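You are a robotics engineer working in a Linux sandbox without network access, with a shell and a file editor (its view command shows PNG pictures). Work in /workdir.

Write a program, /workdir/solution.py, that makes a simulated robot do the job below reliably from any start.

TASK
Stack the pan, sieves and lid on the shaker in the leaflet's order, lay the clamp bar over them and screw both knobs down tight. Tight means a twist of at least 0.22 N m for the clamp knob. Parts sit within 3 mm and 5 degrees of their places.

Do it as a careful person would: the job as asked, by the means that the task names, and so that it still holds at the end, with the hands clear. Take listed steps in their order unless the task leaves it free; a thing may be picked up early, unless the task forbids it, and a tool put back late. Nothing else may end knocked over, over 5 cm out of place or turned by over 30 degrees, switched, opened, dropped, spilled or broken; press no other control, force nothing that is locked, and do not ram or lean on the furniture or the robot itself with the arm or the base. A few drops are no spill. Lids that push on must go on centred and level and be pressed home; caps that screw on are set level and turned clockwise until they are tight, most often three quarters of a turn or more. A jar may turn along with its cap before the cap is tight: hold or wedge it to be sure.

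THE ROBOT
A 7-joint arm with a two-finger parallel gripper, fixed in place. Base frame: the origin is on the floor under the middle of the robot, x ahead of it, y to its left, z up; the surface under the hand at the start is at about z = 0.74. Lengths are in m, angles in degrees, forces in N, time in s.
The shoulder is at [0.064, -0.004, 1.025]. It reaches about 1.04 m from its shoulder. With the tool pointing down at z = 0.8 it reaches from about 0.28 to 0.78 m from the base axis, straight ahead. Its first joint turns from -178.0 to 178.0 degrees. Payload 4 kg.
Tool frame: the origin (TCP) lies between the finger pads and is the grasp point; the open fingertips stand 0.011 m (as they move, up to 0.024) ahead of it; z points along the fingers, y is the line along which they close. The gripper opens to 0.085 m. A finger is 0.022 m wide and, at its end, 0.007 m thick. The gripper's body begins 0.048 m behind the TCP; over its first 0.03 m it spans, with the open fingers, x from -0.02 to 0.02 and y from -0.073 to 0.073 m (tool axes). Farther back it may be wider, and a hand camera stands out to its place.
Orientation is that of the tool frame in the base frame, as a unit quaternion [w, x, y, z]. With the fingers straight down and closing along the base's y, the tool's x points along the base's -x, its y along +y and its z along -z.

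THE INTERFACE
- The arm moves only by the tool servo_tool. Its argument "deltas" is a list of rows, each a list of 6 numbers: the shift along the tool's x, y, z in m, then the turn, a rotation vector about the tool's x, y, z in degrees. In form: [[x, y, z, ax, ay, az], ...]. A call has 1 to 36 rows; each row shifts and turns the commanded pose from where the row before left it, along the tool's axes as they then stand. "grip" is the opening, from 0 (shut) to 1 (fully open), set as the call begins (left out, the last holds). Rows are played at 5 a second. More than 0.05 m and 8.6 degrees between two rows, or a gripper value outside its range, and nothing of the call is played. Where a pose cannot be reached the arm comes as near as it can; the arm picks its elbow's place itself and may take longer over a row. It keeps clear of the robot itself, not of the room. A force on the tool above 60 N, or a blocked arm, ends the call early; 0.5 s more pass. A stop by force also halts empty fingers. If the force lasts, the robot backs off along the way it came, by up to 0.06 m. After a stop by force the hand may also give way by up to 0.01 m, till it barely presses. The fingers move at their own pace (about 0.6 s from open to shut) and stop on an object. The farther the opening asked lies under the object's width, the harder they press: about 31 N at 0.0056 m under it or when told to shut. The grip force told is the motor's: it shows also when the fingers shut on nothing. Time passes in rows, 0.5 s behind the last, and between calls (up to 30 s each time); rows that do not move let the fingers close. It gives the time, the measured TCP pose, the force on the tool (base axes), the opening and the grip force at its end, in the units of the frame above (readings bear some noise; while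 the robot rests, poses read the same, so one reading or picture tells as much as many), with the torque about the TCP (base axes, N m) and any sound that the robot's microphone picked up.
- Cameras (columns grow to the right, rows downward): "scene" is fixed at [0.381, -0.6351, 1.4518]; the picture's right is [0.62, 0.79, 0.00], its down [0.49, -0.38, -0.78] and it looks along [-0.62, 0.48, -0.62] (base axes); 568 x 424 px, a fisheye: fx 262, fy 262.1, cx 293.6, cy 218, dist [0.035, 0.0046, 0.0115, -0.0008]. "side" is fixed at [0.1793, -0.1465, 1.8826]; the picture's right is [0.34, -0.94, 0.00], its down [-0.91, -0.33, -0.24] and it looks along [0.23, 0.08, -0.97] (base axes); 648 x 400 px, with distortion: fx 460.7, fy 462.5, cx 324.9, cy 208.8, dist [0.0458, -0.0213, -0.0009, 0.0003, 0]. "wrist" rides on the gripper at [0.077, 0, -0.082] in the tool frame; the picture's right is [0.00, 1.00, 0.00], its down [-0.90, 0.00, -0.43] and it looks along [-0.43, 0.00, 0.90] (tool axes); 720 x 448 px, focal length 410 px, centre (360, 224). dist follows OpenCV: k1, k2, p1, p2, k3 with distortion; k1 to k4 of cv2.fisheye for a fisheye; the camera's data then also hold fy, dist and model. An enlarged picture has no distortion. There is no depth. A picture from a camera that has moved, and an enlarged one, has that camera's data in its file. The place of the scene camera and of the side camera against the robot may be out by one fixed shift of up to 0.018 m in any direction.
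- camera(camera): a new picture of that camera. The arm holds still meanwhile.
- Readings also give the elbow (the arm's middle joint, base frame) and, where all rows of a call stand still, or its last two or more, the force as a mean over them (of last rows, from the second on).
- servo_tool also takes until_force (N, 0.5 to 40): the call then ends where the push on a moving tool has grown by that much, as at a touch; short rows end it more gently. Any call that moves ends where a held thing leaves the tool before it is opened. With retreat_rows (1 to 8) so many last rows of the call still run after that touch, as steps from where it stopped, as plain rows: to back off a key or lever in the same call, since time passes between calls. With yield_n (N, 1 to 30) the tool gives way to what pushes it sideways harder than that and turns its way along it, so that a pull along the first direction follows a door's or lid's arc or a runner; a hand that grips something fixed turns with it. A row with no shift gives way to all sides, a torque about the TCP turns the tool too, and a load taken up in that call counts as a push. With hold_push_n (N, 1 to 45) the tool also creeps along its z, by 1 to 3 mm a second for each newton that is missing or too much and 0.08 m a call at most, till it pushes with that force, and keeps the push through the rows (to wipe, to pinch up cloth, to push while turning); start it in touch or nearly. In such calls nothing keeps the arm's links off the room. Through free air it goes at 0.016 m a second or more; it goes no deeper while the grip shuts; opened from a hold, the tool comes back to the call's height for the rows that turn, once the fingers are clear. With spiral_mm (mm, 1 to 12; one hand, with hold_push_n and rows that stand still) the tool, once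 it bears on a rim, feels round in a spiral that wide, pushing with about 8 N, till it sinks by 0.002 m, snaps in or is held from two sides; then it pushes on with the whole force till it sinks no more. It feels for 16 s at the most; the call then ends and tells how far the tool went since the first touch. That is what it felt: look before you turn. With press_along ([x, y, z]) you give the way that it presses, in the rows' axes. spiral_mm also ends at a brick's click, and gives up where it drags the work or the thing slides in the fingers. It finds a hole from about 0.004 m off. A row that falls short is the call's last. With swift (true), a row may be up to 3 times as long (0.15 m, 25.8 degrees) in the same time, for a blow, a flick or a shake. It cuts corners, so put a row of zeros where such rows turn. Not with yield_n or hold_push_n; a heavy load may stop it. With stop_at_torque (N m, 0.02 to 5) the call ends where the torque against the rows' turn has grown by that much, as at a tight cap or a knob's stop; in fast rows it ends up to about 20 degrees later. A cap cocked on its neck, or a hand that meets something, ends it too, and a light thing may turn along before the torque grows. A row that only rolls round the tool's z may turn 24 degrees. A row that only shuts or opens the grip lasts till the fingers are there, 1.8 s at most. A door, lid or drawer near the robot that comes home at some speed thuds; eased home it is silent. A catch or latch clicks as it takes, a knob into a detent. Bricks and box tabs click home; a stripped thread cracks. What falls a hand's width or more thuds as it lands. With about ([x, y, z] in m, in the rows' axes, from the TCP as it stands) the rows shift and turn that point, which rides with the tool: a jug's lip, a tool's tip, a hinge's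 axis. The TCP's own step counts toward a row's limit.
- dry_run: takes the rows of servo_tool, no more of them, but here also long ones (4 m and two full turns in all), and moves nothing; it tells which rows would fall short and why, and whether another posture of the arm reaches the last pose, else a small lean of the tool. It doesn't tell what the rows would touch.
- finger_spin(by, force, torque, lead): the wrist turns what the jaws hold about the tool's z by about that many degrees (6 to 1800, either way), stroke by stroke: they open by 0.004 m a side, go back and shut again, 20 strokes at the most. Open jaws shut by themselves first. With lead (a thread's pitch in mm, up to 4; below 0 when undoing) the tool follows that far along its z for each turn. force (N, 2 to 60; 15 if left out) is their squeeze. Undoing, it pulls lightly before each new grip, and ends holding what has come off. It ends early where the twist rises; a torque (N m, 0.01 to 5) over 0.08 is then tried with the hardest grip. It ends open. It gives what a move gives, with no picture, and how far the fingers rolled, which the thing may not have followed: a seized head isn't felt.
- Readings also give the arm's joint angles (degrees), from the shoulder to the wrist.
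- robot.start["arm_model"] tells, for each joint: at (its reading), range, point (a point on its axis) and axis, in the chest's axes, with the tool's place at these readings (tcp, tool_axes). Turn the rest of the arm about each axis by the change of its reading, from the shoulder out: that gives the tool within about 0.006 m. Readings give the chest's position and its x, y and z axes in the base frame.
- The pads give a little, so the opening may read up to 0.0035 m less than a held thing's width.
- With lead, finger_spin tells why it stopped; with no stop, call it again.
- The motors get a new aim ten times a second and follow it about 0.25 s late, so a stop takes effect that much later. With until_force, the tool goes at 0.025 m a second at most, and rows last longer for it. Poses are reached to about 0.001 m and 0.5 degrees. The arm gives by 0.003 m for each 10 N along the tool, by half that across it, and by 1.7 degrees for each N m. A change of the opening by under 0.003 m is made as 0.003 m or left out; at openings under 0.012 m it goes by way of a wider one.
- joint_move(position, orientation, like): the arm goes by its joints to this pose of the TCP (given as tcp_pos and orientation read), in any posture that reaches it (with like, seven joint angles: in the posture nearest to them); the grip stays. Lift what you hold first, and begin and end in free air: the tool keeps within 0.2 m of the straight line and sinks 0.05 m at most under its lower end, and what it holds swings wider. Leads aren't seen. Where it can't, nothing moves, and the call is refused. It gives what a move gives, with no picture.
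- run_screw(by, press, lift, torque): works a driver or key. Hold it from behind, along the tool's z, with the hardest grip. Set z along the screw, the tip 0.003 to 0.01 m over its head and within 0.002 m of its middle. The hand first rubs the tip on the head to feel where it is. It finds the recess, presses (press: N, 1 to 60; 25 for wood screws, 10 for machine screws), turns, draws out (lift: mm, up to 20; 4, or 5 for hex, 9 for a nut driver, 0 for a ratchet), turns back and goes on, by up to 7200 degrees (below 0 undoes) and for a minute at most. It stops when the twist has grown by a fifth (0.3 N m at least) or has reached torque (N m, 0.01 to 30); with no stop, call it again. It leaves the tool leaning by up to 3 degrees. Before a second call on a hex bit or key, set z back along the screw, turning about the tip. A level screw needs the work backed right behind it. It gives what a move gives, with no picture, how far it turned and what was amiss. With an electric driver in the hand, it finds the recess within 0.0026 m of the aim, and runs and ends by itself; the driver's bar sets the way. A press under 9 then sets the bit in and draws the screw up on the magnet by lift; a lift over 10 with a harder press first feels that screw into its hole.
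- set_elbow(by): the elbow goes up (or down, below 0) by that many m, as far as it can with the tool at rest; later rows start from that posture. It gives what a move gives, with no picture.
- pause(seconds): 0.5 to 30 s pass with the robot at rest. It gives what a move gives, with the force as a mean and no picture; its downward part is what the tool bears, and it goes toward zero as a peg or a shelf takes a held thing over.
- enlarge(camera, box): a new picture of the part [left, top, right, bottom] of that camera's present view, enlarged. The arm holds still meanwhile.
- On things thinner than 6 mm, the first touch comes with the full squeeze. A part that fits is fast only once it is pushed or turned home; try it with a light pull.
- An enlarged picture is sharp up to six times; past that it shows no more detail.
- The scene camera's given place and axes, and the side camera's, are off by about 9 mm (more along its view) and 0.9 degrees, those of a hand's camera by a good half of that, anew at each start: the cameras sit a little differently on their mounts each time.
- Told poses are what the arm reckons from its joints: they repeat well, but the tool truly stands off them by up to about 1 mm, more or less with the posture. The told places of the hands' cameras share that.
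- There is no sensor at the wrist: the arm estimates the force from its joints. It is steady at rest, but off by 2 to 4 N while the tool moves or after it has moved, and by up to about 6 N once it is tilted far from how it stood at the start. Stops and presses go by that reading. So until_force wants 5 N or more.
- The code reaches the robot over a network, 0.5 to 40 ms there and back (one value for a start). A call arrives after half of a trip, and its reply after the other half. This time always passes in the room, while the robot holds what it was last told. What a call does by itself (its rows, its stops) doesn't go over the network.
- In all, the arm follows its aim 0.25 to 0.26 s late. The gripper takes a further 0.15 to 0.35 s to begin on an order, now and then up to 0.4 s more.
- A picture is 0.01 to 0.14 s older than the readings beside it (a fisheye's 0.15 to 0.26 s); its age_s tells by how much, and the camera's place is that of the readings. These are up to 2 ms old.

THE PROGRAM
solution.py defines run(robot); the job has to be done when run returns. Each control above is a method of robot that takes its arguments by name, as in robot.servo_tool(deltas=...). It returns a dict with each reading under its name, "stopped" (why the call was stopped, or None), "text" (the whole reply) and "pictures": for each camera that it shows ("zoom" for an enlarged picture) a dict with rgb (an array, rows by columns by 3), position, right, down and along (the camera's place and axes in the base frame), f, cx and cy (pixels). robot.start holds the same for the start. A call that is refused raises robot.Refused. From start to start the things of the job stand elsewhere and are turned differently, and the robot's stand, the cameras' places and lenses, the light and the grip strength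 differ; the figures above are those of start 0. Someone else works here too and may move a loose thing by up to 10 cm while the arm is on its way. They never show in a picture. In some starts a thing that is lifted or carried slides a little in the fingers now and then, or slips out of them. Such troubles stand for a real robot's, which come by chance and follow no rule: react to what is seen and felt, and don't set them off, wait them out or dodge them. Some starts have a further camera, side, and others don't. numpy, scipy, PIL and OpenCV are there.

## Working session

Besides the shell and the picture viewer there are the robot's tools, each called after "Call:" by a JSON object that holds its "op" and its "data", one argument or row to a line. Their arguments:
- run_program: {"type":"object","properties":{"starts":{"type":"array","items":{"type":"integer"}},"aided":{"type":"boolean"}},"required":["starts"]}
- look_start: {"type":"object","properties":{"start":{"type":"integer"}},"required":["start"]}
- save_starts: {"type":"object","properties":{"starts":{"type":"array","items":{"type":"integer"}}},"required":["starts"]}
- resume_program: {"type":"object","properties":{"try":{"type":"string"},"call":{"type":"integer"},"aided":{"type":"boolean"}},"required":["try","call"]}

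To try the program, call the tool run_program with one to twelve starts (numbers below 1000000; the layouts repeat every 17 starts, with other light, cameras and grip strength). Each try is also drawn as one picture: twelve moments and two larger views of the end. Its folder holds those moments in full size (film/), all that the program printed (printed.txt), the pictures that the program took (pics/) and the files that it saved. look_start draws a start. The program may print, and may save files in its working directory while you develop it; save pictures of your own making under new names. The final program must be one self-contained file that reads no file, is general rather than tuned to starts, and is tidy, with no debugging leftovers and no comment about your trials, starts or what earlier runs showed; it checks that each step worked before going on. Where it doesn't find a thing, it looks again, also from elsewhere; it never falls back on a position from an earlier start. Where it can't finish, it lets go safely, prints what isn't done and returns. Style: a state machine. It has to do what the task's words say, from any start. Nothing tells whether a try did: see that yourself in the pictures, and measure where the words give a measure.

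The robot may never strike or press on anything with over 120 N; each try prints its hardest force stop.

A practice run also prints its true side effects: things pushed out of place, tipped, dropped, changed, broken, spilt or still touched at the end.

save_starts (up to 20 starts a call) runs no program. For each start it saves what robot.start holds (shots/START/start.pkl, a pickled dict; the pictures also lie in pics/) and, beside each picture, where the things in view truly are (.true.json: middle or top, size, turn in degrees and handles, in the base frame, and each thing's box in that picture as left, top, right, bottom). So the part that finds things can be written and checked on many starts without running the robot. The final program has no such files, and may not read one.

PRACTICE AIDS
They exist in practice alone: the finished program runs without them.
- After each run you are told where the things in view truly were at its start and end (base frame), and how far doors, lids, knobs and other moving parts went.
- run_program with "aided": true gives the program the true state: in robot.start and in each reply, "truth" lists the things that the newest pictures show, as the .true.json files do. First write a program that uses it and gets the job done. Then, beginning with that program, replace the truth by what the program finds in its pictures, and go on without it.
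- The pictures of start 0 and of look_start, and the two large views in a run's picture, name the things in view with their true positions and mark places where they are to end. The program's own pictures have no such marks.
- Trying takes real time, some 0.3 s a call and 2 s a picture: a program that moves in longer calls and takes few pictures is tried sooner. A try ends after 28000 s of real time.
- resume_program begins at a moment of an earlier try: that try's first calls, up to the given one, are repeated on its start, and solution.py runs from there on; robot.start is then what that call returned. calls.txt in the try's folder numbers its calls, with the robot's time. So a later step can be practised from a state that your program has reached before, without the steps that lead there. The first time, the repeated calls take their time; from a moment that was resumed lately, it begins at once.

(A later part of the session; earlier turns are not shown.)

```bash
cd /workdir && cat src/c_find.py
```

```text
# ---------------------------------------------------------------- outlines

def joined(*edges):
    return tuple(np.concatenate(column) for column in zip(*edges))


def arc(eye, radius, height, side=0, centre=(0.0, 0.0), count=60):
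    """A level circle, or its half that faces the eye (side 1) or faces away (side -1)."""
    points, tangents, out = circle(radius, height, centre, count)
    chosen = side * ((eye - points) * out).sum(1) >= 0
    return points[chosen], tangents[chosen]


def flanks(eye, radius, low, high, centre=(0.0, 0.0), count=8):
    """The two lines in which an upright cylinder is outlined."""
    across = np.cross(UP, np.r_[eye[:2] - centre, 0])
    across *= radius / (np.linalg.norm(across) + 1e-9)
    return joined(*(segment(np.r_[centre, low] + side * across, np.r_[centre, high] + side * across, count)
                    for side in (-1, 1)))


def rectangle(half, height, count=16):
    x, y = half
    ring = [(x, y, height), (-x, y, height), (-x, -y, height), (x, -y, height)]
    return joined(*(segment(ring[i - 1], ring[i], count if i % 2 else max(4, int(count * y / x))) for i in range(4)))


def passing(eye, points, height):
    """How far from the axis the rays from these points to the eye pass a level plane."""
    return np.linalg.norm((points + (eye - points) * (height - points[:, 2:]) / (eye[2] - points[:, 2:]))[:, :2], axis=1)


def foot_outline(eye, top):
    """Pan, sieve or lid from below."""
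    step, tangents = arc(eye, RIM_OUT, SIEVE_FOOT, count=90)
    shown = passing(eye, step, 0.0) > FOOT_RADIUS + 0.001
    return joined(arc(eye, FOOT_RADIUS, 0.0, count=90), (step[shown], tangents[shown]), arc(eye, RIM_OUT, top, 1))


def pan_outline(eye):
    if eye[2] < 0:
        return foot_outline(eye, SIEVE_HIGH)
    return joined(arc(eye, RIM_OUT, SIEVE_HIGH - 0.001, -1, count=90), arc(eye, RIM_IN, SIEVE_HIGH, count=90),
                  arc(eye, RIM_OUT, SIEVE_FOOT - 0.0004, 1, count=90))


def sieve_outline(eye):
    if eye[2] < 0:
        return joined(pan_outline(eye), arc(eye, MESH_RADIUS, 0.0))
    mesh, tangents = arc(eye, MESH_RADIUS, MESH_HIGH)
    shown = passing(eye, mesh, SIEVE_HIGH) < RIM_IN - 0.002
    return joined(pan_outline(eye), (mesh[shown], tangents[shown]))


def lid_outline(eye):
    if eye[2] < 0:
        return foot_outline(eye, LID_DISC)
    return joined(arc(eye, LID_RADIUS, LID_DISC, count=90), arc(eye, LID_CAP, LID_HIGH, count=24),
                  arc(eye, LID_GRIP - 0.0003, LID_DISC - 0.0005, 1, count=24))


def bar_outline(eye):
    face = BAR_HIGH if eye[2] > 0 else 0.0
    holes = [arc(eye, BAR_HOLE, face, 0, (side * ROD_SPAN, 0), 16) for side in (-1, 1)]
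    return joined(rectangle(BAR_HALF, face, 24), arc(eye, BAR_EYE, face, count=30), *holes)


def knob_outline(eye):
    _, forward, out = circle(1.0, count=72)
    angle = 6 * np.arctan2(out[:, 1:2], out[:, :1])
    radius = KNOB_RADIUS + KNOB_LOBE * np.cos(angle)
    points, tangents = radius * out, radius * forward - 6 * KNOB_LOBE * np.sin(angle) * out
    tangents /= np.linalg.norm(tangents, axis=1, keepdims=True)
    near = ((eye - points) * np.cross(tangents, UP)).sum(1, keepdims=True) > 0
    points += np.where(near == (eye[2] > 0), KNOB_HUB * UP, (KNOB_HIGH - 0.0012) * UP - 0.0007 * out)
    hub, along = joined(arc(eye, HUB_RADIUS, 0.0, int(eye[2] > 0), count=36), flanks(eye, HUB_RADIUS, 0.0, KNOB_HUB, count=6))
    shown = (eye[2] < KNOB_HUB) | (passing(eye, hub, KNOB_HUB) > KNOB_RADIUS + 2 * KNOB_LOBE)
    edges = [(points, tangents), (hub[shown], along[shown])]
    if abs(eye[2]) > 0.3 * np.linalg.norm(eye):
        rings = ((KNOB_BORE, KNOB_HIGH), (KNOB_BRASS, KNOB_HIGH)) if eye[2] > 0 else ((KNOB_BORE, 0.0),)
        edges += [arc(eye, *ring, count=24) for ring in rings]
    if abs(eye[2]) < 0.6 * np.linalg.norm(eye):
        edges.append(flanks(eye, KNOB_RADIUS + KNOB_LOBE / 2, KNOB_HUB, KNOB_HIGH - 0.0012))
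    return joined(*edges)


def shaker_outline(eye):
    rods = [flanks(eye, ROD_RADIUS, PLATE + 0.02, ROD_TOP, (side * ROD_SPAN, 0), 16) for side in (-1, 1)]
    return joined(arc(eye, SEAT_OUT, SEAT_TOP, -1), arc(eye, SEAT_OUT, PLATE, 1), arc(eye, SEAT_IN, SEAT_TOP, 1),
                  arc(eye, SEAT_IN, PLATE, -1), rectangle(PLATE_HALF, PLATE), *rods)


def on_leaflet(across, up):
    """A point of the leaflet's face, by its shares of the width from the left and of the length from the foot."""
    slope = np.radians(LEAFLET_SLOPE)
    return np.stack([up * LEAFLET_LONG * np.cos(slope), (0.5 - across) * LEAFLET_WIDE, up * LEAFLET_LONG * np.sin(slope)], -1)


def leaflet_solid(pose):
    return carried(frame(pose), np.r_[corners((0, LEAFLET_DEEP), (-LEAFLET_WIDE / 2, LEAFLET_WIDE / 2), (0,)),
                                      [on_leaflet(0, 1), on_leaflet(1, 1)]])


def rod_solids(pose):
    return [carried(frame(pose), prism(*size, (side * ROD_SPAN, 0))) for side in (-1, 1)
            for size in ((ROD_RADIUS, PLATE, ROD_TOP), (COLLAR_RADIUS, COLLAR_TOP - 0.01, COLLAR_TOP))]


def shaker_solids(pose):
    body = np.r_[corners((-0.1, 0.1), (-0.078, 0.078), (0, 0.04)), corners((-0.118, 0.118), (-0.055, 0.055), (0,)),
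                 corners((-0.09, 0.09), (-0.055, 0.055), (SEAT_TOP,))]
    return [carried(frame(pose), body), *rod_solids(pose)]


# ---------------------------------------------------------------- the shaker and the leaflet

def find_shaker(views, bench):
    """The shaker's pose on the bench, with its x axis through the rods; None if it is not seen."""
    masks = [view.clear_of() for view in views]
    chart = Chart(views, masks, WORK_AREA, bench + SEAT_TOP - 0.002)
    light, teal = chart.mean(lambda view: view.light), chart.mean(lambda view: view.like(TEAL))
    dark = np.minimum(chart.in_ring(light, 0.02, 0.033), chart.in_ring(light, 0.047, 0.053)) - chart.in_ring(light, 0.038, 0.043)
    score = dark.clip(0, 0.5) * chart.in_ring(teal, 0.06, 0.11).clip(0, 0.2) * 10
    for place in chart.peaks(score, 0.15, 0.05):
        collars, _, out = circle(ROD_SPAN, bench + COLLAR_TOP - 0.003, place, 180)
        brass = sum(view.read(cv2.blur(view.like(BRASS) * (1 - view.bench), (11, 11)), collars) for view in views)
        x, y, _ = out[(brass + np.roll(brass, 90)).argmax()]
        pose, share = fit_outline(views, masks, shaker_outline, [*place, bench, np.degrees(np.arctan2(y, x)), 0, 0],
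                                  [0.004, 0.004, 0, 4, 0, 0], 12)
        if share > 0.4:
            return pose
    return None


def find_leaflet(views, bench):
    """The pose of the middle of the leaflet's foot, with its x axis to the back; None if it is not seen."""
    masks = [view.clear_of() for view in views]
    chart = Chart(views, masks, WORK_AREA + [[0, -0.1], [0, 0.1]], bench, 0.004)
    wood = chart.mean(lambda view: view.bench)
    paper = chart.mean(lambda view: (1 - view.bench) * (view.light > -0.45))
    x, y = chart.offsets(LEAFLET_WIDE / 2 + 0.03)
    best = 0.0, None
    for heading in np.arange(-42.0, 42.1, 1.5):
        back, across = np.tensordot(turn(heading)[:2, :2].T, [x, y], 1)
        within, foot, front = np.abs(across) < LEAFLET_WIDE / 2, (back > 0) & (back < 0.012), (back < 0) & (back > -0.015)
        beside = ~within & foot & (np.abs(across) < LEAFLET_WIDE / 2 + 0.03)
        score = (chart.average(paper, within & foot) * chart.average(wood, within & front)
                 * (1 - 0.5 * chart.average(paper, beside)) * np.cos(np.radians(heading)) ** 2)
        if score.max() > best[0]:
            best = score.max(), np.array([*chart.peaks(score, 0.0, 2.0)[0], bench, heading, 0, 0])
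    return best[1] if best[0] > 0.3 else None


def find_top(views, bench):
    """The corners of the bench's top, as far as it is seen."""
    chart = Chart(views, [view.clear_of() for view in views], WORK_AREA, bench, 0.005)
    wood = cv2.morphologyEx(np.uint8(chart.mean(lambda view: view.bench) > 0.6), cv2.MORPH_OPEN, np.ones((5, 5)))
    outline = cv2.convexHull(max(cv2.findContours(wood, cv2.RETR_EXTERNAL, cv2.CHAIN_APPROX_SIMPLE)[0], key=cv2.contourArea))
    return chart.origin + chart.step * np.pad(outline[:, 0, ::-1], ((0, 0), (0, 1)))


def read_order(view, leaflet):
    """The sieves' colours in the order of the leaflet's panels 3 to 9; None if they are not clear."""
    across, up = np.meshgrid(np.linspace(-0.05, 0.05, 15), np.linspace(-0.04, 0.04, 11))
    panels = np.stack([on_leaflet(0.12 + 0.192 * (panel % 5) + across, 0.76 - 0.29 * (panel // 5) + up).reshape(-1, 3)
                       for panel in range(2, 2 + len(SIEVES))])
    hues = view.read(view.hue, carried(frame(leaflet), panels))
    shown = view.read(view.clear_of(), carried(frame(leaflet), panels))
    nearest = np.argmin([colour_miss(hues, colour) for colour in SIEVES.values()], 0)
    shares = np.stack([((nearest == index) * shown).mean(1) for index in range(len(SIEVES))], 1)
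    rows, columns = linear_sum_assignment(shares, maximize=True)
    return [list(SIEVES)[column] for column in columns] if shares[rows, columns].min() > 0.12 else None


# ---------------------------------------------------------------- loose parts

@dataclass(frozen=True, eq=False)
class Kind:
    """A shape of part, and how it is gripped."""
    outline: object
    solid: np.ndarray
    radius: float
    period: float       # the turn after which it looks the same; 0 if it is round
    waist: float        # from its foot up to where it is widest
    aside: float        # from its axis to the line of the grip
    tips: float         # from its foot up to the fingertips
    width: float        # the fingers' gap when they hold it
    opening: float      # their gap when they come and go
    cants: tuple = (0,)


SIEVE = Kind(sieve_outline, np.r_[prism(FOOT_RADIUS, 0, SIEVE_FOOT), prism(RIM_OUT, SIEVE_FOOT, SIEVE_HIGH)], RIM_OUT,
             period=0, waist=0.016, aside=0.0385, tips=0.012, width=0.0035, opening=0.02)
PAN = replace(SIEVE, outline=pan_outline)
LID = Kind(lid_outline, np.r_[prism(RIM_OUT, 0, LID_DISC), prism(LID_GRIP, LID_DISC, LID_HIGH)], RIM_OUT,
           period=0, waist=0.0085, aside=0.0, tips=0.014, width=0.018, opening=0.038)
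BAR = Kind(bar_outline, corners(*np.outer(BAR_HALF, (-1, 1)), (0, BAR_HIGH)), BAR_HALF[1],
           period=180, waist=0.006, aside=0.0, tips=0.002, width=0.032, opening=0.046, cants=(0, 5, -5, 10, -10, 15, -15))
KNOB = Kind(knob_outline, np.r_[prism(HUB_RADIUS, 0, KNOB_HUB), prism(KNOB_RADIUS + KNOB_LOBE, KNOB_HUB, KNOB_HIGH)],
            KNOB_RADIUS, period=60, waist=0.0154, aside=0.0, tips=0.007, width=0.0296, opening=0.046)


@dataclass
class Sighting:
    """A part as seen; doubts tells for each name that it may have how badly the name fits."""
    kind: Kind
    pose: np.ndarray
    share: float
    doubts: dict


def sampled(views, masks, image_of, points):
    """The median of what the views show at these points; None where too little of them is seen."""
    values = np.concatenate([view.read(image_of(view), points)[view.read(mask, points) > 0.9]
                             for view, mask in zip(views, masks)])
    return np.median(values, 0) if len(values) >= 0.25 * len(points) else None


def settle(views, masks, kind, pose):
    """Fits a part that stands about at this pose."""
    return fit_outline(views, masks, kind.outline, pose, [0.002, 0.002, 0.0005, 8 if kind.period else 0, 0, 0], 8)


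def fit_held(view, kind, hold):
    """Fits a part that lies about so in the fingers: it may have slid along the pads and turned between them."""
    pinch = view.tool @ frame([0, 0, 0.006 - tip_depth(kind.width), 0, 0, 0])
    spread, mask = [0.002, 0.0006, 0.002, 1.5, 3, 1.2 + max(kind.cants) / 8], view.clear_of()
    fits = {sunk: fit_outline([view], [mask], kind.outline, raised(pose_of(view.tool @ hold), -sunk), spread, 24, pinch)
            for sunk in (0.0, 0.005, 0.01)}
    return fits[max(fits, key=lambda sunk: fits[sunk][1] - 8 * sunk)]


def fit_near(views, kind, pose):
    """Fits a part that lies about at this pose, perhaps askew."""
    return fit_outline(views, [view.clear_of() for view in views], kind.outline, pose,
                       [0.003, 0.003, 0.003, {BAR: 2, KNOB: 8}.get(kind, 0), 3, 3], 24)


def fit_on_rod(view, pose):
    """Fits a knob that sits upright on its rod, at this pose or above it."""
    fits = [fit_outline([view], [view.clear_of()], knob_outline, raised(np.r_[pose[:3], heading, 0, 0], rise),
                        [0.0004, 0.0004, 0.003, 8, 0, 0], 12) for heading in (0, 20, 40) for rise in (0, 0.007, 0.014)]
    return max(fits, key=SECOND)


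def roughness(view):
    tone = np.sqrt(view.rgb[..., 1].astype(np.float32))
    return np.abs(cv2.GaussianBlur(tone, (0, 0), 0.6) - cv2.GaussianBlur(tone, (0, 0), 2.1))


def sieve_doubts(views, masks, pose):
    """Tells the sieves by the wall's colour, and the pan from the white sieve by its bright, smooth floor."""
    wall = carried(frame(pose), circle(0.0365, 0.016)[0])
    floor = carried(frame(pose), np.concatenate([circle(r, MESH_HIGH, count=20)[0] for r in (0.006, 0.012, 0.018, 0.022)]))
    hue, light = (sampled(views, masks, image_of, wall) for image_of in (lambda view: view.hue, lambda view: view.light))
    floor_light, rough = (sampled(views, masks, image_of, floor) for image_of in (lambda view: view.light, roughness))
    if hue is None or floor_light is None:
        return {}
    doubts = {f'{name} sieve': colour_miss(hue, colour) / 0.25 for name, colour in SIEVES.items()}
    meshed = np.clip((light - floor_light - 0.1) / 0.4, -0.6, 0.6) + np.clip(np.log(rough / 0.07) / 1.2, -0.6, 0.6)
    doubts['pan'] = doubts['white sieve'] + max(meshed, 0)
    doubts['white sieve'] += max(-meshed, 0)
    return doubts


def find_lids(views, masks, area, floor):
    chart = Chart(views, masks, area, floor + LID_DISC)
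    light = chart.mean(lambda view: view.light)
    grip = (chart.in_ring(light, 0.022, 0.036) - chart.in_ring(light, 0.0, 0.008)) / 0.5
    places = chart.peaks(chart.round_edges(0.0385, 0.0415) * grip.clip(0, 1), 0.35, 0.04)
    return [Sighting(LID, *settle(views, masks, LID, [*place, floor, 0, 0, 0]), {'lid': 0.0}) for place in places]


def find_sieves(views, masks, area, floor):
    """The sieves, and the pan that has their shape."""
    chart = Chart(views, masks, area, floor + SIEVE_HIGH)
    places = chart.peaks(chart.round_edges(0.037, 0.041), 0.4, 0.012)
    fits = [settle(views, masks, SIEVE, [*place, floor, 0, 0, 0]) for place in places]
    return [Sighting(SIEVE, pose, share, sieve_doubts(views, masks, pose)) for pose, share in fits]


def find_knobs(views, masks, area, floor):
    chart = Chart(views, masks, area, floor + KNOB_HIGH)
    dark = chart.mean(lambda view: np.clip(-view.light / 0.4, 0, 1) * view.like(GREY))
    warm = chart.mean(lambda view: np.clip(view.hue[..., 0] - view.hue[..., 1], 0, 0.5) / 0.5)
    score = (chart.in_ring(dark, 0.008, 0.013) * (1 - chart.in_ring(dark, 0.024, 0.03))
             * np.minimum(1.5 * chart.in_ring(warm, 0.004, 0.006), 1))
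    return [Sighting(KNOB, *max((settle(views, masks, KNOB, [*place, floor, heading, 0, 0]) for heading in (0, 20, 40)),
                                key=SECOND), {'knob': 0.0}) for place in chart.peaks(score, 0.25, 0.025)]


def find_bars(views, masks, area, floor):
    chart = Chart(views, masks, area, floor + BAR_HIGH - 0.002)
    teal = cv2.morphologyEx(np.uint8(chart.mean(lambda view: view.like(TEAL)) > 0.4), cv2.MORPH_OPEN, np.ones((3, 3)))
    teal = cv2.morphologyEx(teal, cv2.MORPH_CLOSE, np.ones((9, 9)))
    found = []
    for contour in cv2.findContours(teal, cv2.RETR_EXTERNAL, cv2.CHAIN_APPROX_SIMPLE)[0]:
        box = chart.origin[:2] + chart.step * cv2.boxPoints(cv2.minAreaRect(contour))[:, ::-1]
        short, long = sorted((box[1] - box[0], box[2] - box[1]), key=np.linalg.norm)
        length, heading = np.linalg.norm(long), np.degrees(np.arctan2(long[1], long[0]))
        if 0.11 < length < 0.22 and 0.022 < np.linalg.norm(short) < 0.05:
            unseen = long * (BAR_HALF[0] / length - 0.5)
            fits = [settle(views, masks, BAR, [*(box.mean(0) + side * unseen), floor, heading, 0, 0]) for side in (0, -1, 1)]
            found.append(Sighting(BAR, *max(fits, key=SECOND), {'bar': 0.0}))
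    return found


def on_wood(views, masks, sighting):
    """Whether a fair part of what lies round a sighting is the bench."""
    around = carried(frame(sighting.pose), circle(sighting.kind.radius + 0.018)[0])
    wood = np.concatenate([view.read(view.bench, around)[view.read(mask, around) > 0.9] for view, mask in zip(views, masks)])
    return len(wood) > 0 and wood.mean() > 0.25


def find_parts(views, masks, area, floor):
    """The parts that stand upright at this height; of two that would overlap, the one that fits better."""
    found = chain(*(finder(views, masks, area, floor) for finder in (find_lids, find_sieves, find_knobs, find_bars)))
    kept = []
    for one in sorted(found, key=lambda sighting: -sighting.share):
        apart = all(np.linalg.norm(one.pose[:2] - other.pose[:2]) > 0.8 * (one.kind.radius + other.kind.radius) for other in kept)
        if apart and one.share > (0.5 if one.kind is KNOB else 0.43) and on_wood(views, masks, one):
            kept.append(one)
    return kept


# ---------------------------------------------------------------- parts that have fallen

def evidence_of(view, kind, colour, known, top):
    """From -1 to 1 for each pixel: how much it speaks for a part of this colour, and not for the known solids."""
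    like, bare = view.like(colour), view.bench
    if kind is KNOB:
        like, bare = np.maximum(like * np.clip(-view.light / 0.4, 0, 1), view.like(BRASS)), bare * (view.light > -0.75)
    bare = cv2.morphologyEx(np.uint8(bare), cv2.MORPH_OPEN, np.ones((5, 5)))
    evidence = np.where(bare, -1.0, np.where(view.clear_of(known) > 0, 0.4 + 0.6 * like, 0.8 * like - 0.4))
    return cv2.GaussianBlur(np.float32(evidence) * (view.clear_of() - view.clear_of([top])), (0, 0), 1.5)


def fill_silhouettes(views, evidences, kind, middle, bench):
    """The pose near this place whose silhouettes cover most evidence, and that evidence per area of the part."""
    chance, hull = np.random.default_rng(0), ConvexHull(kind.solid - kind.waist * UP)
    a, b, c = hull.points[hull.simplices].transpose(1, 0, 2)
    areas = np.linalg.norm(np.cross(b - a, c - a), axis=1)
    faces = np.searchsorted(np.cumsum(areas) / areas.sum(), np.linspace(0.001, 0.999, 240))
    surface = np.einsum('pk,pkx->px', chance.dirichlet((1, 1, 1), len(faces)), hull.points[hull.simplices[faces]])
    places, turns = np.tile(middle, (2500, 1)), Rotation.from_quat(chance.normal(size=(2500, 4)))
    for scatter in np.geomspace(0.3, 0.02, 12):
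        places = places + chance.normal(size=places.shape) * scatter * np.abs(kind.solid).max()
        turns = Rotation.from_rotvec(chance.normal(size=places.shape) * scatter) * turns
        axes = turns.as_matrix()
        points = surface @ axes.transpose(0, 2, 1)
        places[:, 2] = np.maximum(places[:, 2], bench - points[..., 2].min(1))
        scores = 0.0
        for view, evidence in zip(views, evidences):
            sight = (view.eye - middle) / np.linalg.norm(view.eye - middle)
            facing = np.abs(sight @ axes @ hull.equations[faces, :3].T)
            scores = scores + 2 * (facing * view.read(evidence, points + places[:, None])).mean(1) / len(views)
        best = np.argsort(-scores)[:100].repeat(15)
        places, turns = places[best], turns[best]
    matrix = np.eye(4)
    matrix[:3, :3], matrix[:3, 3] = turns[0].as_matrix(), places[0]
    return pose_of(matrix @ frame([0, 0, -kind.waist, 0, 0, 0])), scores.max()


def find_fallen(views, kind, colour, known, top, area, levels):
    """Looks for a part in any attitude, on the bench's top or on these levels. Returns its pose and share."""
    bench, overturned = top[0, 2], frame([0, 0, kind.solid[:, 2].max(), 0, 0, 180])
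    evidences = {view: evidence_of(view, kind, colour, known, top) for view in views}
    masks = {view: view.clear_of() for view in views}
    room, blobs = Room(known, bench), []
    for level in (bench, *levels):
        chart = Chart(views, masks.values(), area, level + 0.015, 0.002)
        layer = chart.mean(evidences.get)
        inside = chart.in_ring(layer, 0, 0.9 * kind.radius).clip(0)
        score = inside * (1 - chart.in_ring(layer, 1.4 * kind.radius, 2 * kind.radius))
        blobs += [np.r_[place, level + 0.015] for place in chart.peaks(score, 0.15, 2 * kind.radius)[:3]]
    best = None, 0.0
    for blob in blobs:
        near = [view for view in views if view.read(masks[view], blob[None])[0] > 0.5]
        if len(near) < 2:
            continue
        pose, cover = fill_silhouettes(near, [evidences[view] for view in near], kind, blob, bench)
        middle = carried(frame(pose), kind.waist * UP)
        standing = frame([*middle[:2], bench, pose[3], 0, 0])
        guesses = frame(pose), frame(pose) @ overturned, standing, standing @ overturned
        for guess, spin in product(guesses if cover > 0.2 else (), (0, 20, 40) if kind is KNOB else (0,)):
            pose, share = fit_near(near, kind, pose_of(guess @ frame([0, 0, 0, spin, 0, 0])))
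            if share > 0.4:
                pose, share = fit_near(near, kind, pose)
            if kind is BAR and tilt_of(pose) > 90:
                pose = pose_of(frame(pose) @ overturned)
            solid = carried(frame(pose), kind.solid)
            if share > best[1] and solid[:, 2].min() > bench - 0.004 and room.distance(solid.mean(0)[None]) > 0.004:
                best = pose, share
        if best[1] > 0.75:
            break
    return best
```

```bash
cd /workdir && cat src/d_plan.py src/e_arm.py
```

```text
# ---------------------------------------------------------------- reach and clearance

SHOULDER, UPPER_ARM, FOREARM, HAND_LONG = np.array([0.06, 0.0, 1.025]), 0.4208, 0.3143, 0.3095
ROOMY, APPROACH, HIGH, EASY_REACH = 0.03, 0.08, 1.15, 0.42


def posture(pose):
    """The joint angles, elbow and wrist for a pose, with the elbow up; None if it is out of easy reach."""
    axes = turn(*pose[3:])
    wrist = pose[:3] + HAND_LONG * axes[:, 2]
    x, y, z = wrist - SHOULDER
    bend = np.arccos(np.clip((x * x + y * y + z * z - UPPER_ARM ** 2 - FOREARM ** 2) / (2 * UPPER_ARM * FOREARM), -1, 1))
    swing = np.arctan2(y, x)
    dip = np.arctan2(np.hypot(x, y), z) - np.arctan2(FOREARM * np.sin(bend), UPPER_ARM + FOREARM * np.cos(bend))
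    hand = turn(np.degrees(swing), -np.degrees(dip + bend)).T @ axes * [-1, 1, -1]
    joints = np.degrees([swing, dip, 0, bend, -np.arctan2(hand[1, 2], hand[0, 2]), np.arccos(np.clip(hand[2, 2], -1, 1)),
                         -np.arctan2(hand[2, 1], -hand[2, 0])])
    if not (16 < joints[3] < 141 and abs(joints[4]) < 120 and 15 < joints[5] < 114 and abs(joints[6]) < 168
            and np.hypot(x, y) > 0.1):
        return None
    return joints, SHOULDER + UPPER_ARM * turn(joints[0], -joints[1])[:, 2], wrist


def underside(elbow, wrist, steep):
    """Points under the arm's links. With a steeply leaning hand, the elbow may swing far out to either side."""
    if steep:
        axis = (wrist - SHOULDER) / np.linalg.norm(wrist - SHOULDER)
        elbow = SHOULDER + Rotation.from_rotvec(np.outer(np.linspace(-75, 75, 11), axis), degrees=True).apply(elbow - SHOULDER)
    return np.r_[np.linspace(SHOULDER, elbow, 20), np.linspace(elbow, wrist, 20)].reshape(-1, 3) - 0.055 * UP


def skin(points, spacing=0.01):
    """Points spread over the surface of the convex hull of these points."""
    cloud = []
    for a, b, c in points[ConvexHull(points).simplices]:
        count = int(max(np.linalg.norm(b - a), np.linalg.norm(c - a), np.linalg.norm(c - b)) / spacing * 1.5) + 2
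        u, v = np.triu_indices(count)
        cloud.append(a + np.outer(u, b - a) / (count - 1) + np.outer(count - 1 - v, c - a) / (count - 1))
    cloud = np.concatenate(cloud)
    return np.r_[points, cloud[np.unique(np.round(cloud / spacing), axis=0, return_index=True)[1]]]


@lru_cache(maxsize=None)
def hand_cloud(gap):
    """Points on the fingers, the gripper's body, the camera and its bracket."""
    body = [prism(0.04, 0.075, 0.16), prism(0.046, 0.16, 0.3), corners((0.03, 0.105), (-0.015, 0.015), (0.08, 0.127)),
            corners((0.03, 0.072), (-0.046, 0.046), (0.142, 0.175)), corners((-0.052, -0.03), (-0.02, 0.02), (0.083, 0.133))]
    return np.concatenate([skin(solid) for solid in finger_solids(gap) + body])


class Room:
    """Convex obstacles on the bench."""

    def __init__(self, solids, bench):
        self.bench = bench
        self.planes = [np.unique(ConvexHull(solid).equations.round(5), axis=0) for solid in solids]
        self.low = np.array([solid.min(0) for solid in solids]) - ROOMY
        self.high = np.array([solid.max(0) for solid in solids]) + ROOMY

    def distance(self, points):
        least = ROOMY
        for index in np.flatnonzero(((self.low < points.max(0)) & (self.high > points.min(0))).all(1)):
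            near = points[((points > self.low[index]) & (points < self.high[index])).all(1)]
            if len(near):
                least = min(least, (near @ self.planes[index][:, :3].T + self.planes[index][:, 3]).max(1).min())
        return least

    def clearance(self, poses, cloud):
        """The least distance of hand and arm from the obstacles, up to ROOMY; below 0 if a pose cannot be taken."""
        least = ROOMY
        for pose in poses:
            arm = posture(pose)
            if arm is None:
                return -1.0
            points = carried(frame(pose), cloud)
            least = min(least, self.distance(points), self.distance(underside(*arm[1:], steep=tilt_of(pose) > 42)))
            if least < 0 or points[:, 2].min() < self.bench - 0.003:
                return -1.0
        return least


def polar(pose):
    """A pose as radius, bearing, height, heading against the bearing, lean and cant."""
    bearing = np.degrees(np.arctan2(pose[1] - SHOULDER[1], pose[0] - SHOULDER[0]))
    return np.array([np.linalg.norm(pose[:2] - SHOULDER[:2]), bearing, pose[2], wrap(pose[3] - bearing), *pose[4:]])


def unpolar(place):
    return np.r_[SHOULDER[:2] + place[0] * turn(place[1])[:2, 0], place[2], place[1] + place[3], place[4:]]


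def sweep(start, end, stride, swivel, eased=False):
    """Poses from just after start to end, on an arc round the base that keeps the wrist within its range."""
    first, last = polar(start), polar(end)
    change = last - first
    length = np.linalg.norm([change[0], np.radians(change[1]) * max(first[0], last[0]), change[2]])
    angle = abs(change[1] + change[3]) + np.linalg.norm(change[4:])
    count = int(max(length / stride, angle / swivel) * (np.pi / 2 if eased else 1)) + 1
    shares = np.arange(1, count + 1) / count
    return [unpolar(first + share * change) for share in ((1 - np.cos(np.pi * shares)) / 2 if eased else shares)]


def lifted(pose, height, leeway=np.inf):
    """The pose at this height or above and so near the easiest reach, drawn in or out as far as the arm needs."""
    place = polar(pose)
    place[0], place[2] = np.clip(place[0], EASY_REACH - leeway, EASY_REACH + leeway), max(height, place[2])
    for shift in sorted(np.arange(-0.3, 0.15, 0.01), key=abs):
        moved = unpolar(place + [shift, 0, 0, 0, 0, 0])
        if posture(moved) is not None:
            return moved
    return unpolar(place)


def plan_route(room, cloud, start, goal):
    """The lowest way up, across and down that is as roomy as its ends allow; None if there is none."""
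    ends = [max(room.clearance([pose], cloud), 0.0) for pose in (start, goal)]
    best = -np.inf, None
    for leeway, height in product((np.inf, 0.12, 0.0), room.bench + np.arange(0.09, 0.46, 0.03)):
        way = [start, lifted(start, height, leeway), lifted(goal, height, leeway), goal]
        legs = [room.clearance(sweep(a, b, 0.012, 4), cloud) for a, b in zip(way, way[1:])]
        spare = min(legs[0] - 0.5 * ends[0], legs[1] - 0.8 * ROOMY, legs[2] - 0.5 * ends[1])
        if min(legs) > 0.002 and spare > best[0]:
            best = spare, way[1:]
        if best[0] >= 0:
            break
    return best[1]


def plan_low_route(room, cloud, start, goal):
    """A way for a load, which stays at its height for as long as it can and climbs only near the goal."""
    level = sweep(start, np.r_[goal[:2], start[2], goal[3:]], 0.012, 4)
    free = list(takewhile(lambda pose: room.clearance([pose], cloud) >= 0.8 * ROOMY, level))
    for via in free[:3:-2] if goal[2] > start[2] else ():
        if room.clearance(sweep(via, lifted(via, goal[2]), 0.02, 4), cloud) >= 0.8 * ROOMY:
            way = plan_route(room, cloud, via, goal)
            if way is not None:
                return [via, *way]
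            break
    return plan_route(room, cloud, start, goal)


# ---------------------------------------------------------------- grips

LEANS = (0, 10, -10, 20, -20, 28, -28, 36)
LEAN_BACK, LEAN_FORTH = -40, 55     # the most that the hand leans near the bench: the camera hinders it backwards
TIPS_OVER = 100                     # let go with less tilt than this, a part stays on its side or falls onto its foot
FULL_GAP = 0.085


@dataclass
class Grip:
    pose: np.ndarray
    width: float
    opening: float
    across: bool = False    # it spans a toppled part, which is to be set upright on the bench first


def grip_pose(kind, pose, heading, side, lean, cant):
    """The tool's pose that grips a part at these angles to it, with the fingertips at the kind's height."""
    sunk = 0.01 * abs(np.sin(np.radians(lean))) + (kind.opening / 2 - 0.003) * abs(np.sin(np.radians(cant)))
    pinch = np.r_[turn(heading) @ [0, side * kind.aside, kind.tips + 0.006 + sunk], heading, lean, cant]
    return pose_of(frame(pose) @ frame(backed(pinch, tip_depth(kind.width) - 0.006)))


def backed(pose, by):
    """The tool's pose drawn back along its own axis."""
    return np.r_[pose[:3] + by * turn(*pose[3:])[:, 2], pose[3:]]


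def hold_of(grip, pose):
    """A part's frame in the tool's, if the pads turn it halfway square to themselves."""
    pinch = frame([0, 0, -0.016, 0, 0, 0])
    hold = np.linalg.inv(frame(grip) @ pinch) @ frame(pose)
    askew = np.cross(hold[:3, 2] * [1, 0, 1], hold[:3, 2])
    hold[:3] = Rotation.from_rotvec(-askew / 2).as_matrix() @ hold[:3]
    return pinch @ hold


def crowding(clearance):
    return np.inf if clearance < 0.002 else 12 * max(1 - clearance / 0.018, 0) ** 2


def plan_seating(room, kind, hold, seat):
    """The turn of the seat about its axis at which the hand has most room to come down, and its cost."""
    best, options = (np.inf, None), []
    for heading in seat[3] + np.arange(0, 360, 180 if kind is BAR else 6):
        turned = np.r_[seat[:3], heading, 0, 0]
        tool = pose_of(frame(turned) @ np.linalg.inv(hold))
        options.append(((polar(tool)[3] / 120) ** 2, turned, tool))
    for cost, turned, tool in sorted(options, key=FIRST):
        if cost < best[0]:
            rises = np.arange(0, max(room.bench + ROD_TOP + 0.06 - tool[2], 0.05), 0.015)
            cost += crowding(room.clearance([raised(tool, rise) for rise in rises], hand_cloud(kind.opening)))
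            best = min(best, (cost, turned), key=FIRST)
    return best


def approach_cost(room, grip):
    way = [backed(grip.pose, by) for by in (0, 0.01, 0.025, 0.05, APPROACH)]
    return crowding(min(room.clearance(way, hand_cloud(grip.opening)), room.clearance(way[:1], hand_cloud(grip.width))))


def turning_cost(pose, now):
    """What speaks against a grip at this pose: a twisted wrist, and a hand that hovers elsewhere."""
    there = np.linalg.norm(backed(pose, APPROACH)[:3] - now[:3]) < 0.02 and abs(wrap(pose[3] - now[3])) < 15
    return (polar(pose)[3] / 120) ** 2 + (0 if there else 1)


def grips_to_seat(room, seat_room, kind, pose, seat, now):
    """The grips that are roomy both at the part and at its seat: first those that lean and turn least."""
    first = 0.0 if kind.period else polar(pose)[1] - pose[3]
    options = []
    for heading, side, lean, cant in product(first + np.arange(0, 360, kind.period or 15), (1, -1)[:1 + bool(kind.aside)],
                                             LEANS, kind.cants):
        tool = grip_pose(kind, pose, heading, side, lean, cant)
        if tilt_of(tool) < 50:
            cost = turning_cost(tool, now) + abs(lean) / 12 + abs(cant) / 3
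            options.append((cost, Grip(tool, kind.width, kind.opening), (side, lean)))
    checked, seatings = [], {}
    for cost, grip, manner in sorted(options, key=FIRST):
        while checked and checked[0][0] <= cost:
            yield checked.pop(0)[1]
        cost += approach_cost(room, grip)
        if cost < np.inf:
            if manner not in seatings:
                seatings[manner] = plan_seating(seat_room, kind, hold_of(grip.pose, pose), seat)[0]
            checked = sorted([*checked, (cost + seatings[manner], grip)], key=FIRST)
    yield from (grip for cost, grip in checked if cost < np.inf)


def grips_across(room, kind, pose, now):
    """The grips that span a toppled part, or a far bar askew: first those from which it is best set upright."""
    width, options = 2 * kind.radius, []
    headings, skews = ((0, 180), (0, 25, -25, 45, -45)) if kind is BAR else (range(0, 360, 12), (0,))
    for skew in skews:
        span = (width + 0.022 * np.sin(np.radians(abs(skew)))) / np.cos(np.radians(skew))
        opening = min(span + 0.014, FULL_GAP)
        fingers = np.concatenate(finger_solids(width) + finger_solids(opening))
        for heading, lean in product(headings, range(LEAN_BACK, 190, 4)):
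            pinch = np.array([0, 0, kind.waist, heading + skew, lean, 0])
            tool = pose_of(frame(pose) @ frame(backed(pinch, tip_depth(width) - 0.006)))
            if LEAN_BACK - 1 < tool[4] < 50 and abs(tool[5]) < 15:
                tool[2] += max(room.bench + 0.0015 - carried(frame(tool), fingers)[:, 2].min(), 0)
                cost = max(lean, 20) / 10 if lean < LEAN_FORTH + TIPS_OVER else 30 + abs(tool[4]) / 10
                cost += turning_cost(tool, now) + abs(tool[5]) / 3 + abs(skew) / 20
                options.append((cost, Grip(tool, width, opening, across=True)))
    options = [(cost + approach_cost(room, grip), grip) for cost, grip in options]
    yield from (grip for cost, grip in sorted(options, key=FIRST) if cost < np.inf)


def places_to_set_down(room, top, kind, hold, grip, now):
    """The tool's poses that set a held part on a free spot of the bench, the most upright and roomy first.

    A part that cannot be turned far enough is laid on its head, where the next grip may do better.
    """
    upright = wrap(np.degrees(np.arctan2(hold[0, 2], hold[2, 2])) - 90) + 90
    leans = [min(upright, LEAN_FORTH)] if upright < LEAN_FORTH + TIPS_OVER else []
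    spots = corners(*(np.arange(*span, 0.03) for span in WORK_AREA.T), [room.bench])
    edges = ConvexHull(top[:, :2]).equations
    inside = (spots[:, :2] @ edges[:, :2].T + edges[:, 2]).max(1) < -0.12
    spots = spots[inside & (np.linalg.norm(spots[:, :2] - SHOULDER[:2], axis=1) < 0.68)]

    def effort(pose):
        return np.linalg.norm(pose[:2] - now[:2]) + 3 * abs(polar(pose)[0] - 0.5) + abs(wrap(pose[3] - now[3])) / 600

    for lean, margin in product([*leans, upright - 180] if upright > 120 else leans, (0.04, 0.015, -0.015)):
        load = carried(frame([0, 0, 0, 0, lean, 0]) @ hold, kind.solid)
        foot = np.r_[load[:, :2].mean(0), min(load[:, 2].min(), (hand_cloud(grip.opening) @ turn(0, lean)[2]).min())]
        around = skin(prism(np.abs(kind.solid[:, 0]).max() + margin, 0.01, SIEVE_HIGH), 0.02)
        poses = [np.r_[spot - turn(heading) @ foot, heading, lean, 0]
                 for spot in spots if room.distance(around + spot) >= ROOMY for heading in range(0, 360, 30)]
        yield from (pose for pose in sorted(poses, key=effort) if approach_cost(room, replace(grip, pose=pose)) < 1)


# ---------------------------------------------------------------- the arm

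class Setback(Exception):
    """A step did not work as planned."""


class Arm:
    """Moves and pictures in terms of poses; every move starts from the measured pose."""
    MOST_ROWS, REST, LEAD_MM = 36, [[0.0] * 6] * 2, 1.25

    def __init__(self, robot):
        self.robot = robot
        self.note(robot.start)

    def note(self, reply):
        w, *xyz = reply['orientation']
        self.tool = np.eye(4)
        self.tool[:3, :3], self.tool[:3, 3] = Rotation.from_quat([*xyz, w]).as_matrix() @ TOOL_DOWN, reply['tcp_pos']
        self.pose, self.gap, self.reply = pose_of(self.tool), reply['finger_gap'], reply

    def is_at(self, pose, within):
        twist = Rotation.from_matrix(self.tool[:3, :3].T @ turn(*pose[3:])).magnitude()
        return np.linalg.norm(pose[:3] - self.pose[:3]) < within and twist < 10 * within

    def follow(self, poses, **options):
        """Goes through these poses, one to a row. Returns why the arm stopped early, or None."""
        frames = [self.tool, *map(frame, poses)]
        steps = [np.linalg.inv(before) @ after for before, after in zip(frames, frames[1:])]
        rows = [[*(TOOL_DOWN @ step[:3, 3]), *(TOOL_DOWN @ Rotation.from_matrix(step[:3, :3]).as_rotvec(degrees=True))]
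                for step in steps] + self.REST
        for first in range(0, len(rows), self.MOST_ROWS):
            self.note(self.robot.servo_tool(deltas=np.array(rows[first:first + self.MOST_ROWS]).tolist(), **options))
            if self.reply['stopped']:
                return self.reply['stopped']
        return None

    def line(self, goal, stride):
        change = np.r_[goal[:3] - self.pose[:3], wrap(goal[3:] - self.pose[3:])]
        count = int(max(np.linalg.norm(change[:3]) / stride, np.linalg.norm(change[3:]) / 4)) + 1
        return [self.pose + change * row / count for row in range(1, count + 1)]

    def go(self, poses):
        stopped = self.follow(poses)
        if stopped or not self.is_at(poses[-1], 0.012):
            raise Setback(stopped or 'the arm fell short')

    def swing(self, goal):
        """A long move through free air."""
        self.go(sweep(self.pose, goal, 0.04, 7.5, eased=True))

    def slide(self, goal, stride=0.015):
        """A short, straight move through free air."""
        self.go(self.line(goal, stride))

    def touch(self, goal, stride, force):
        """A straight move that ends at a touch. Returns whether it was stopped."""
        return bool(self.follow(self.line(goal, stride), until_force=force))

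    def feel_down(self):
        """Presses down lightly and feels round until what is held sinks into its place."""
        down = -TOOL_DOWN @ self.tool[2, :3]
        self.note(self.robot.servo_tool(deltas=self.REST, hold_push_n=8, spiral_mm=3, press_along=down.tolist()))

    def set_gap(self, gap, rise=0.0):
        row = [*(TOOL_DOWN @ self.tool[2, :3] * rise).tolist(), 0.0, 0.0, 0.0]
        self.note(self.robot.servo_tool(deltas=[row, *self.REST * 2], grip=min(gap / FULL_GAP, 1.0)))

    def is_twisted(self):
        """Whether the joints have drifted from the posture that the plans count on."""
        joints = self.reply['joint angles']
        return joints[1] < -2 or abs(joints[2]) > 40 or joints[5] < 10 or posture(self.pose) is None

    def straighten(self):
        """Draws the arm in, with the elbow up and the tool upright. Only high above the bench."""
        goal = unpolar(np.array([0.36, np.clip(polar(self.pose)[1], -60, 60), max(self.pose[2], HIGH), 0, 0, 0]))
        x, y, z, w = Rotation.from_matrix(turn(*goal[3:]) @ TOOL_DOWN).as_quat()
        like = posture(np.r_[goal[:2], HIGH, goal[3:]])[0]
        self.note(self.robot.joint_move(position=goal[:3].tolist(), orientation=[w, x, y, z], like=like.tolist()))

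    def spin(self, degrees, torque):
        """Screws on what is between the fingers. Returns whether the twist rose to the torque."""
        self.note(self.robot.finger_spin(by=degrees, force=20, torque=torque, lead=self.LEAD_MM))
        stopped = self.reply['stopped'] or ''
        if stopped and 'torque' not in stopped:
            raise Setback(stopped)
        return bool(stopped)

    def roll(self, degrees):
        """Turns the hand clockwise about its own axis."""
        count = int(abs(degrees) / 12) + 1
        self.note(self.robot.servo_tool(deltas=[[0.0] * 5 + [float(degrees) / count]] * count + self.REST * 2))

    def view(self, mount):
        return View(self.robot.camera(camera='wrist')['pictures']['wrist'], self.tool, self.gap, mount)
```

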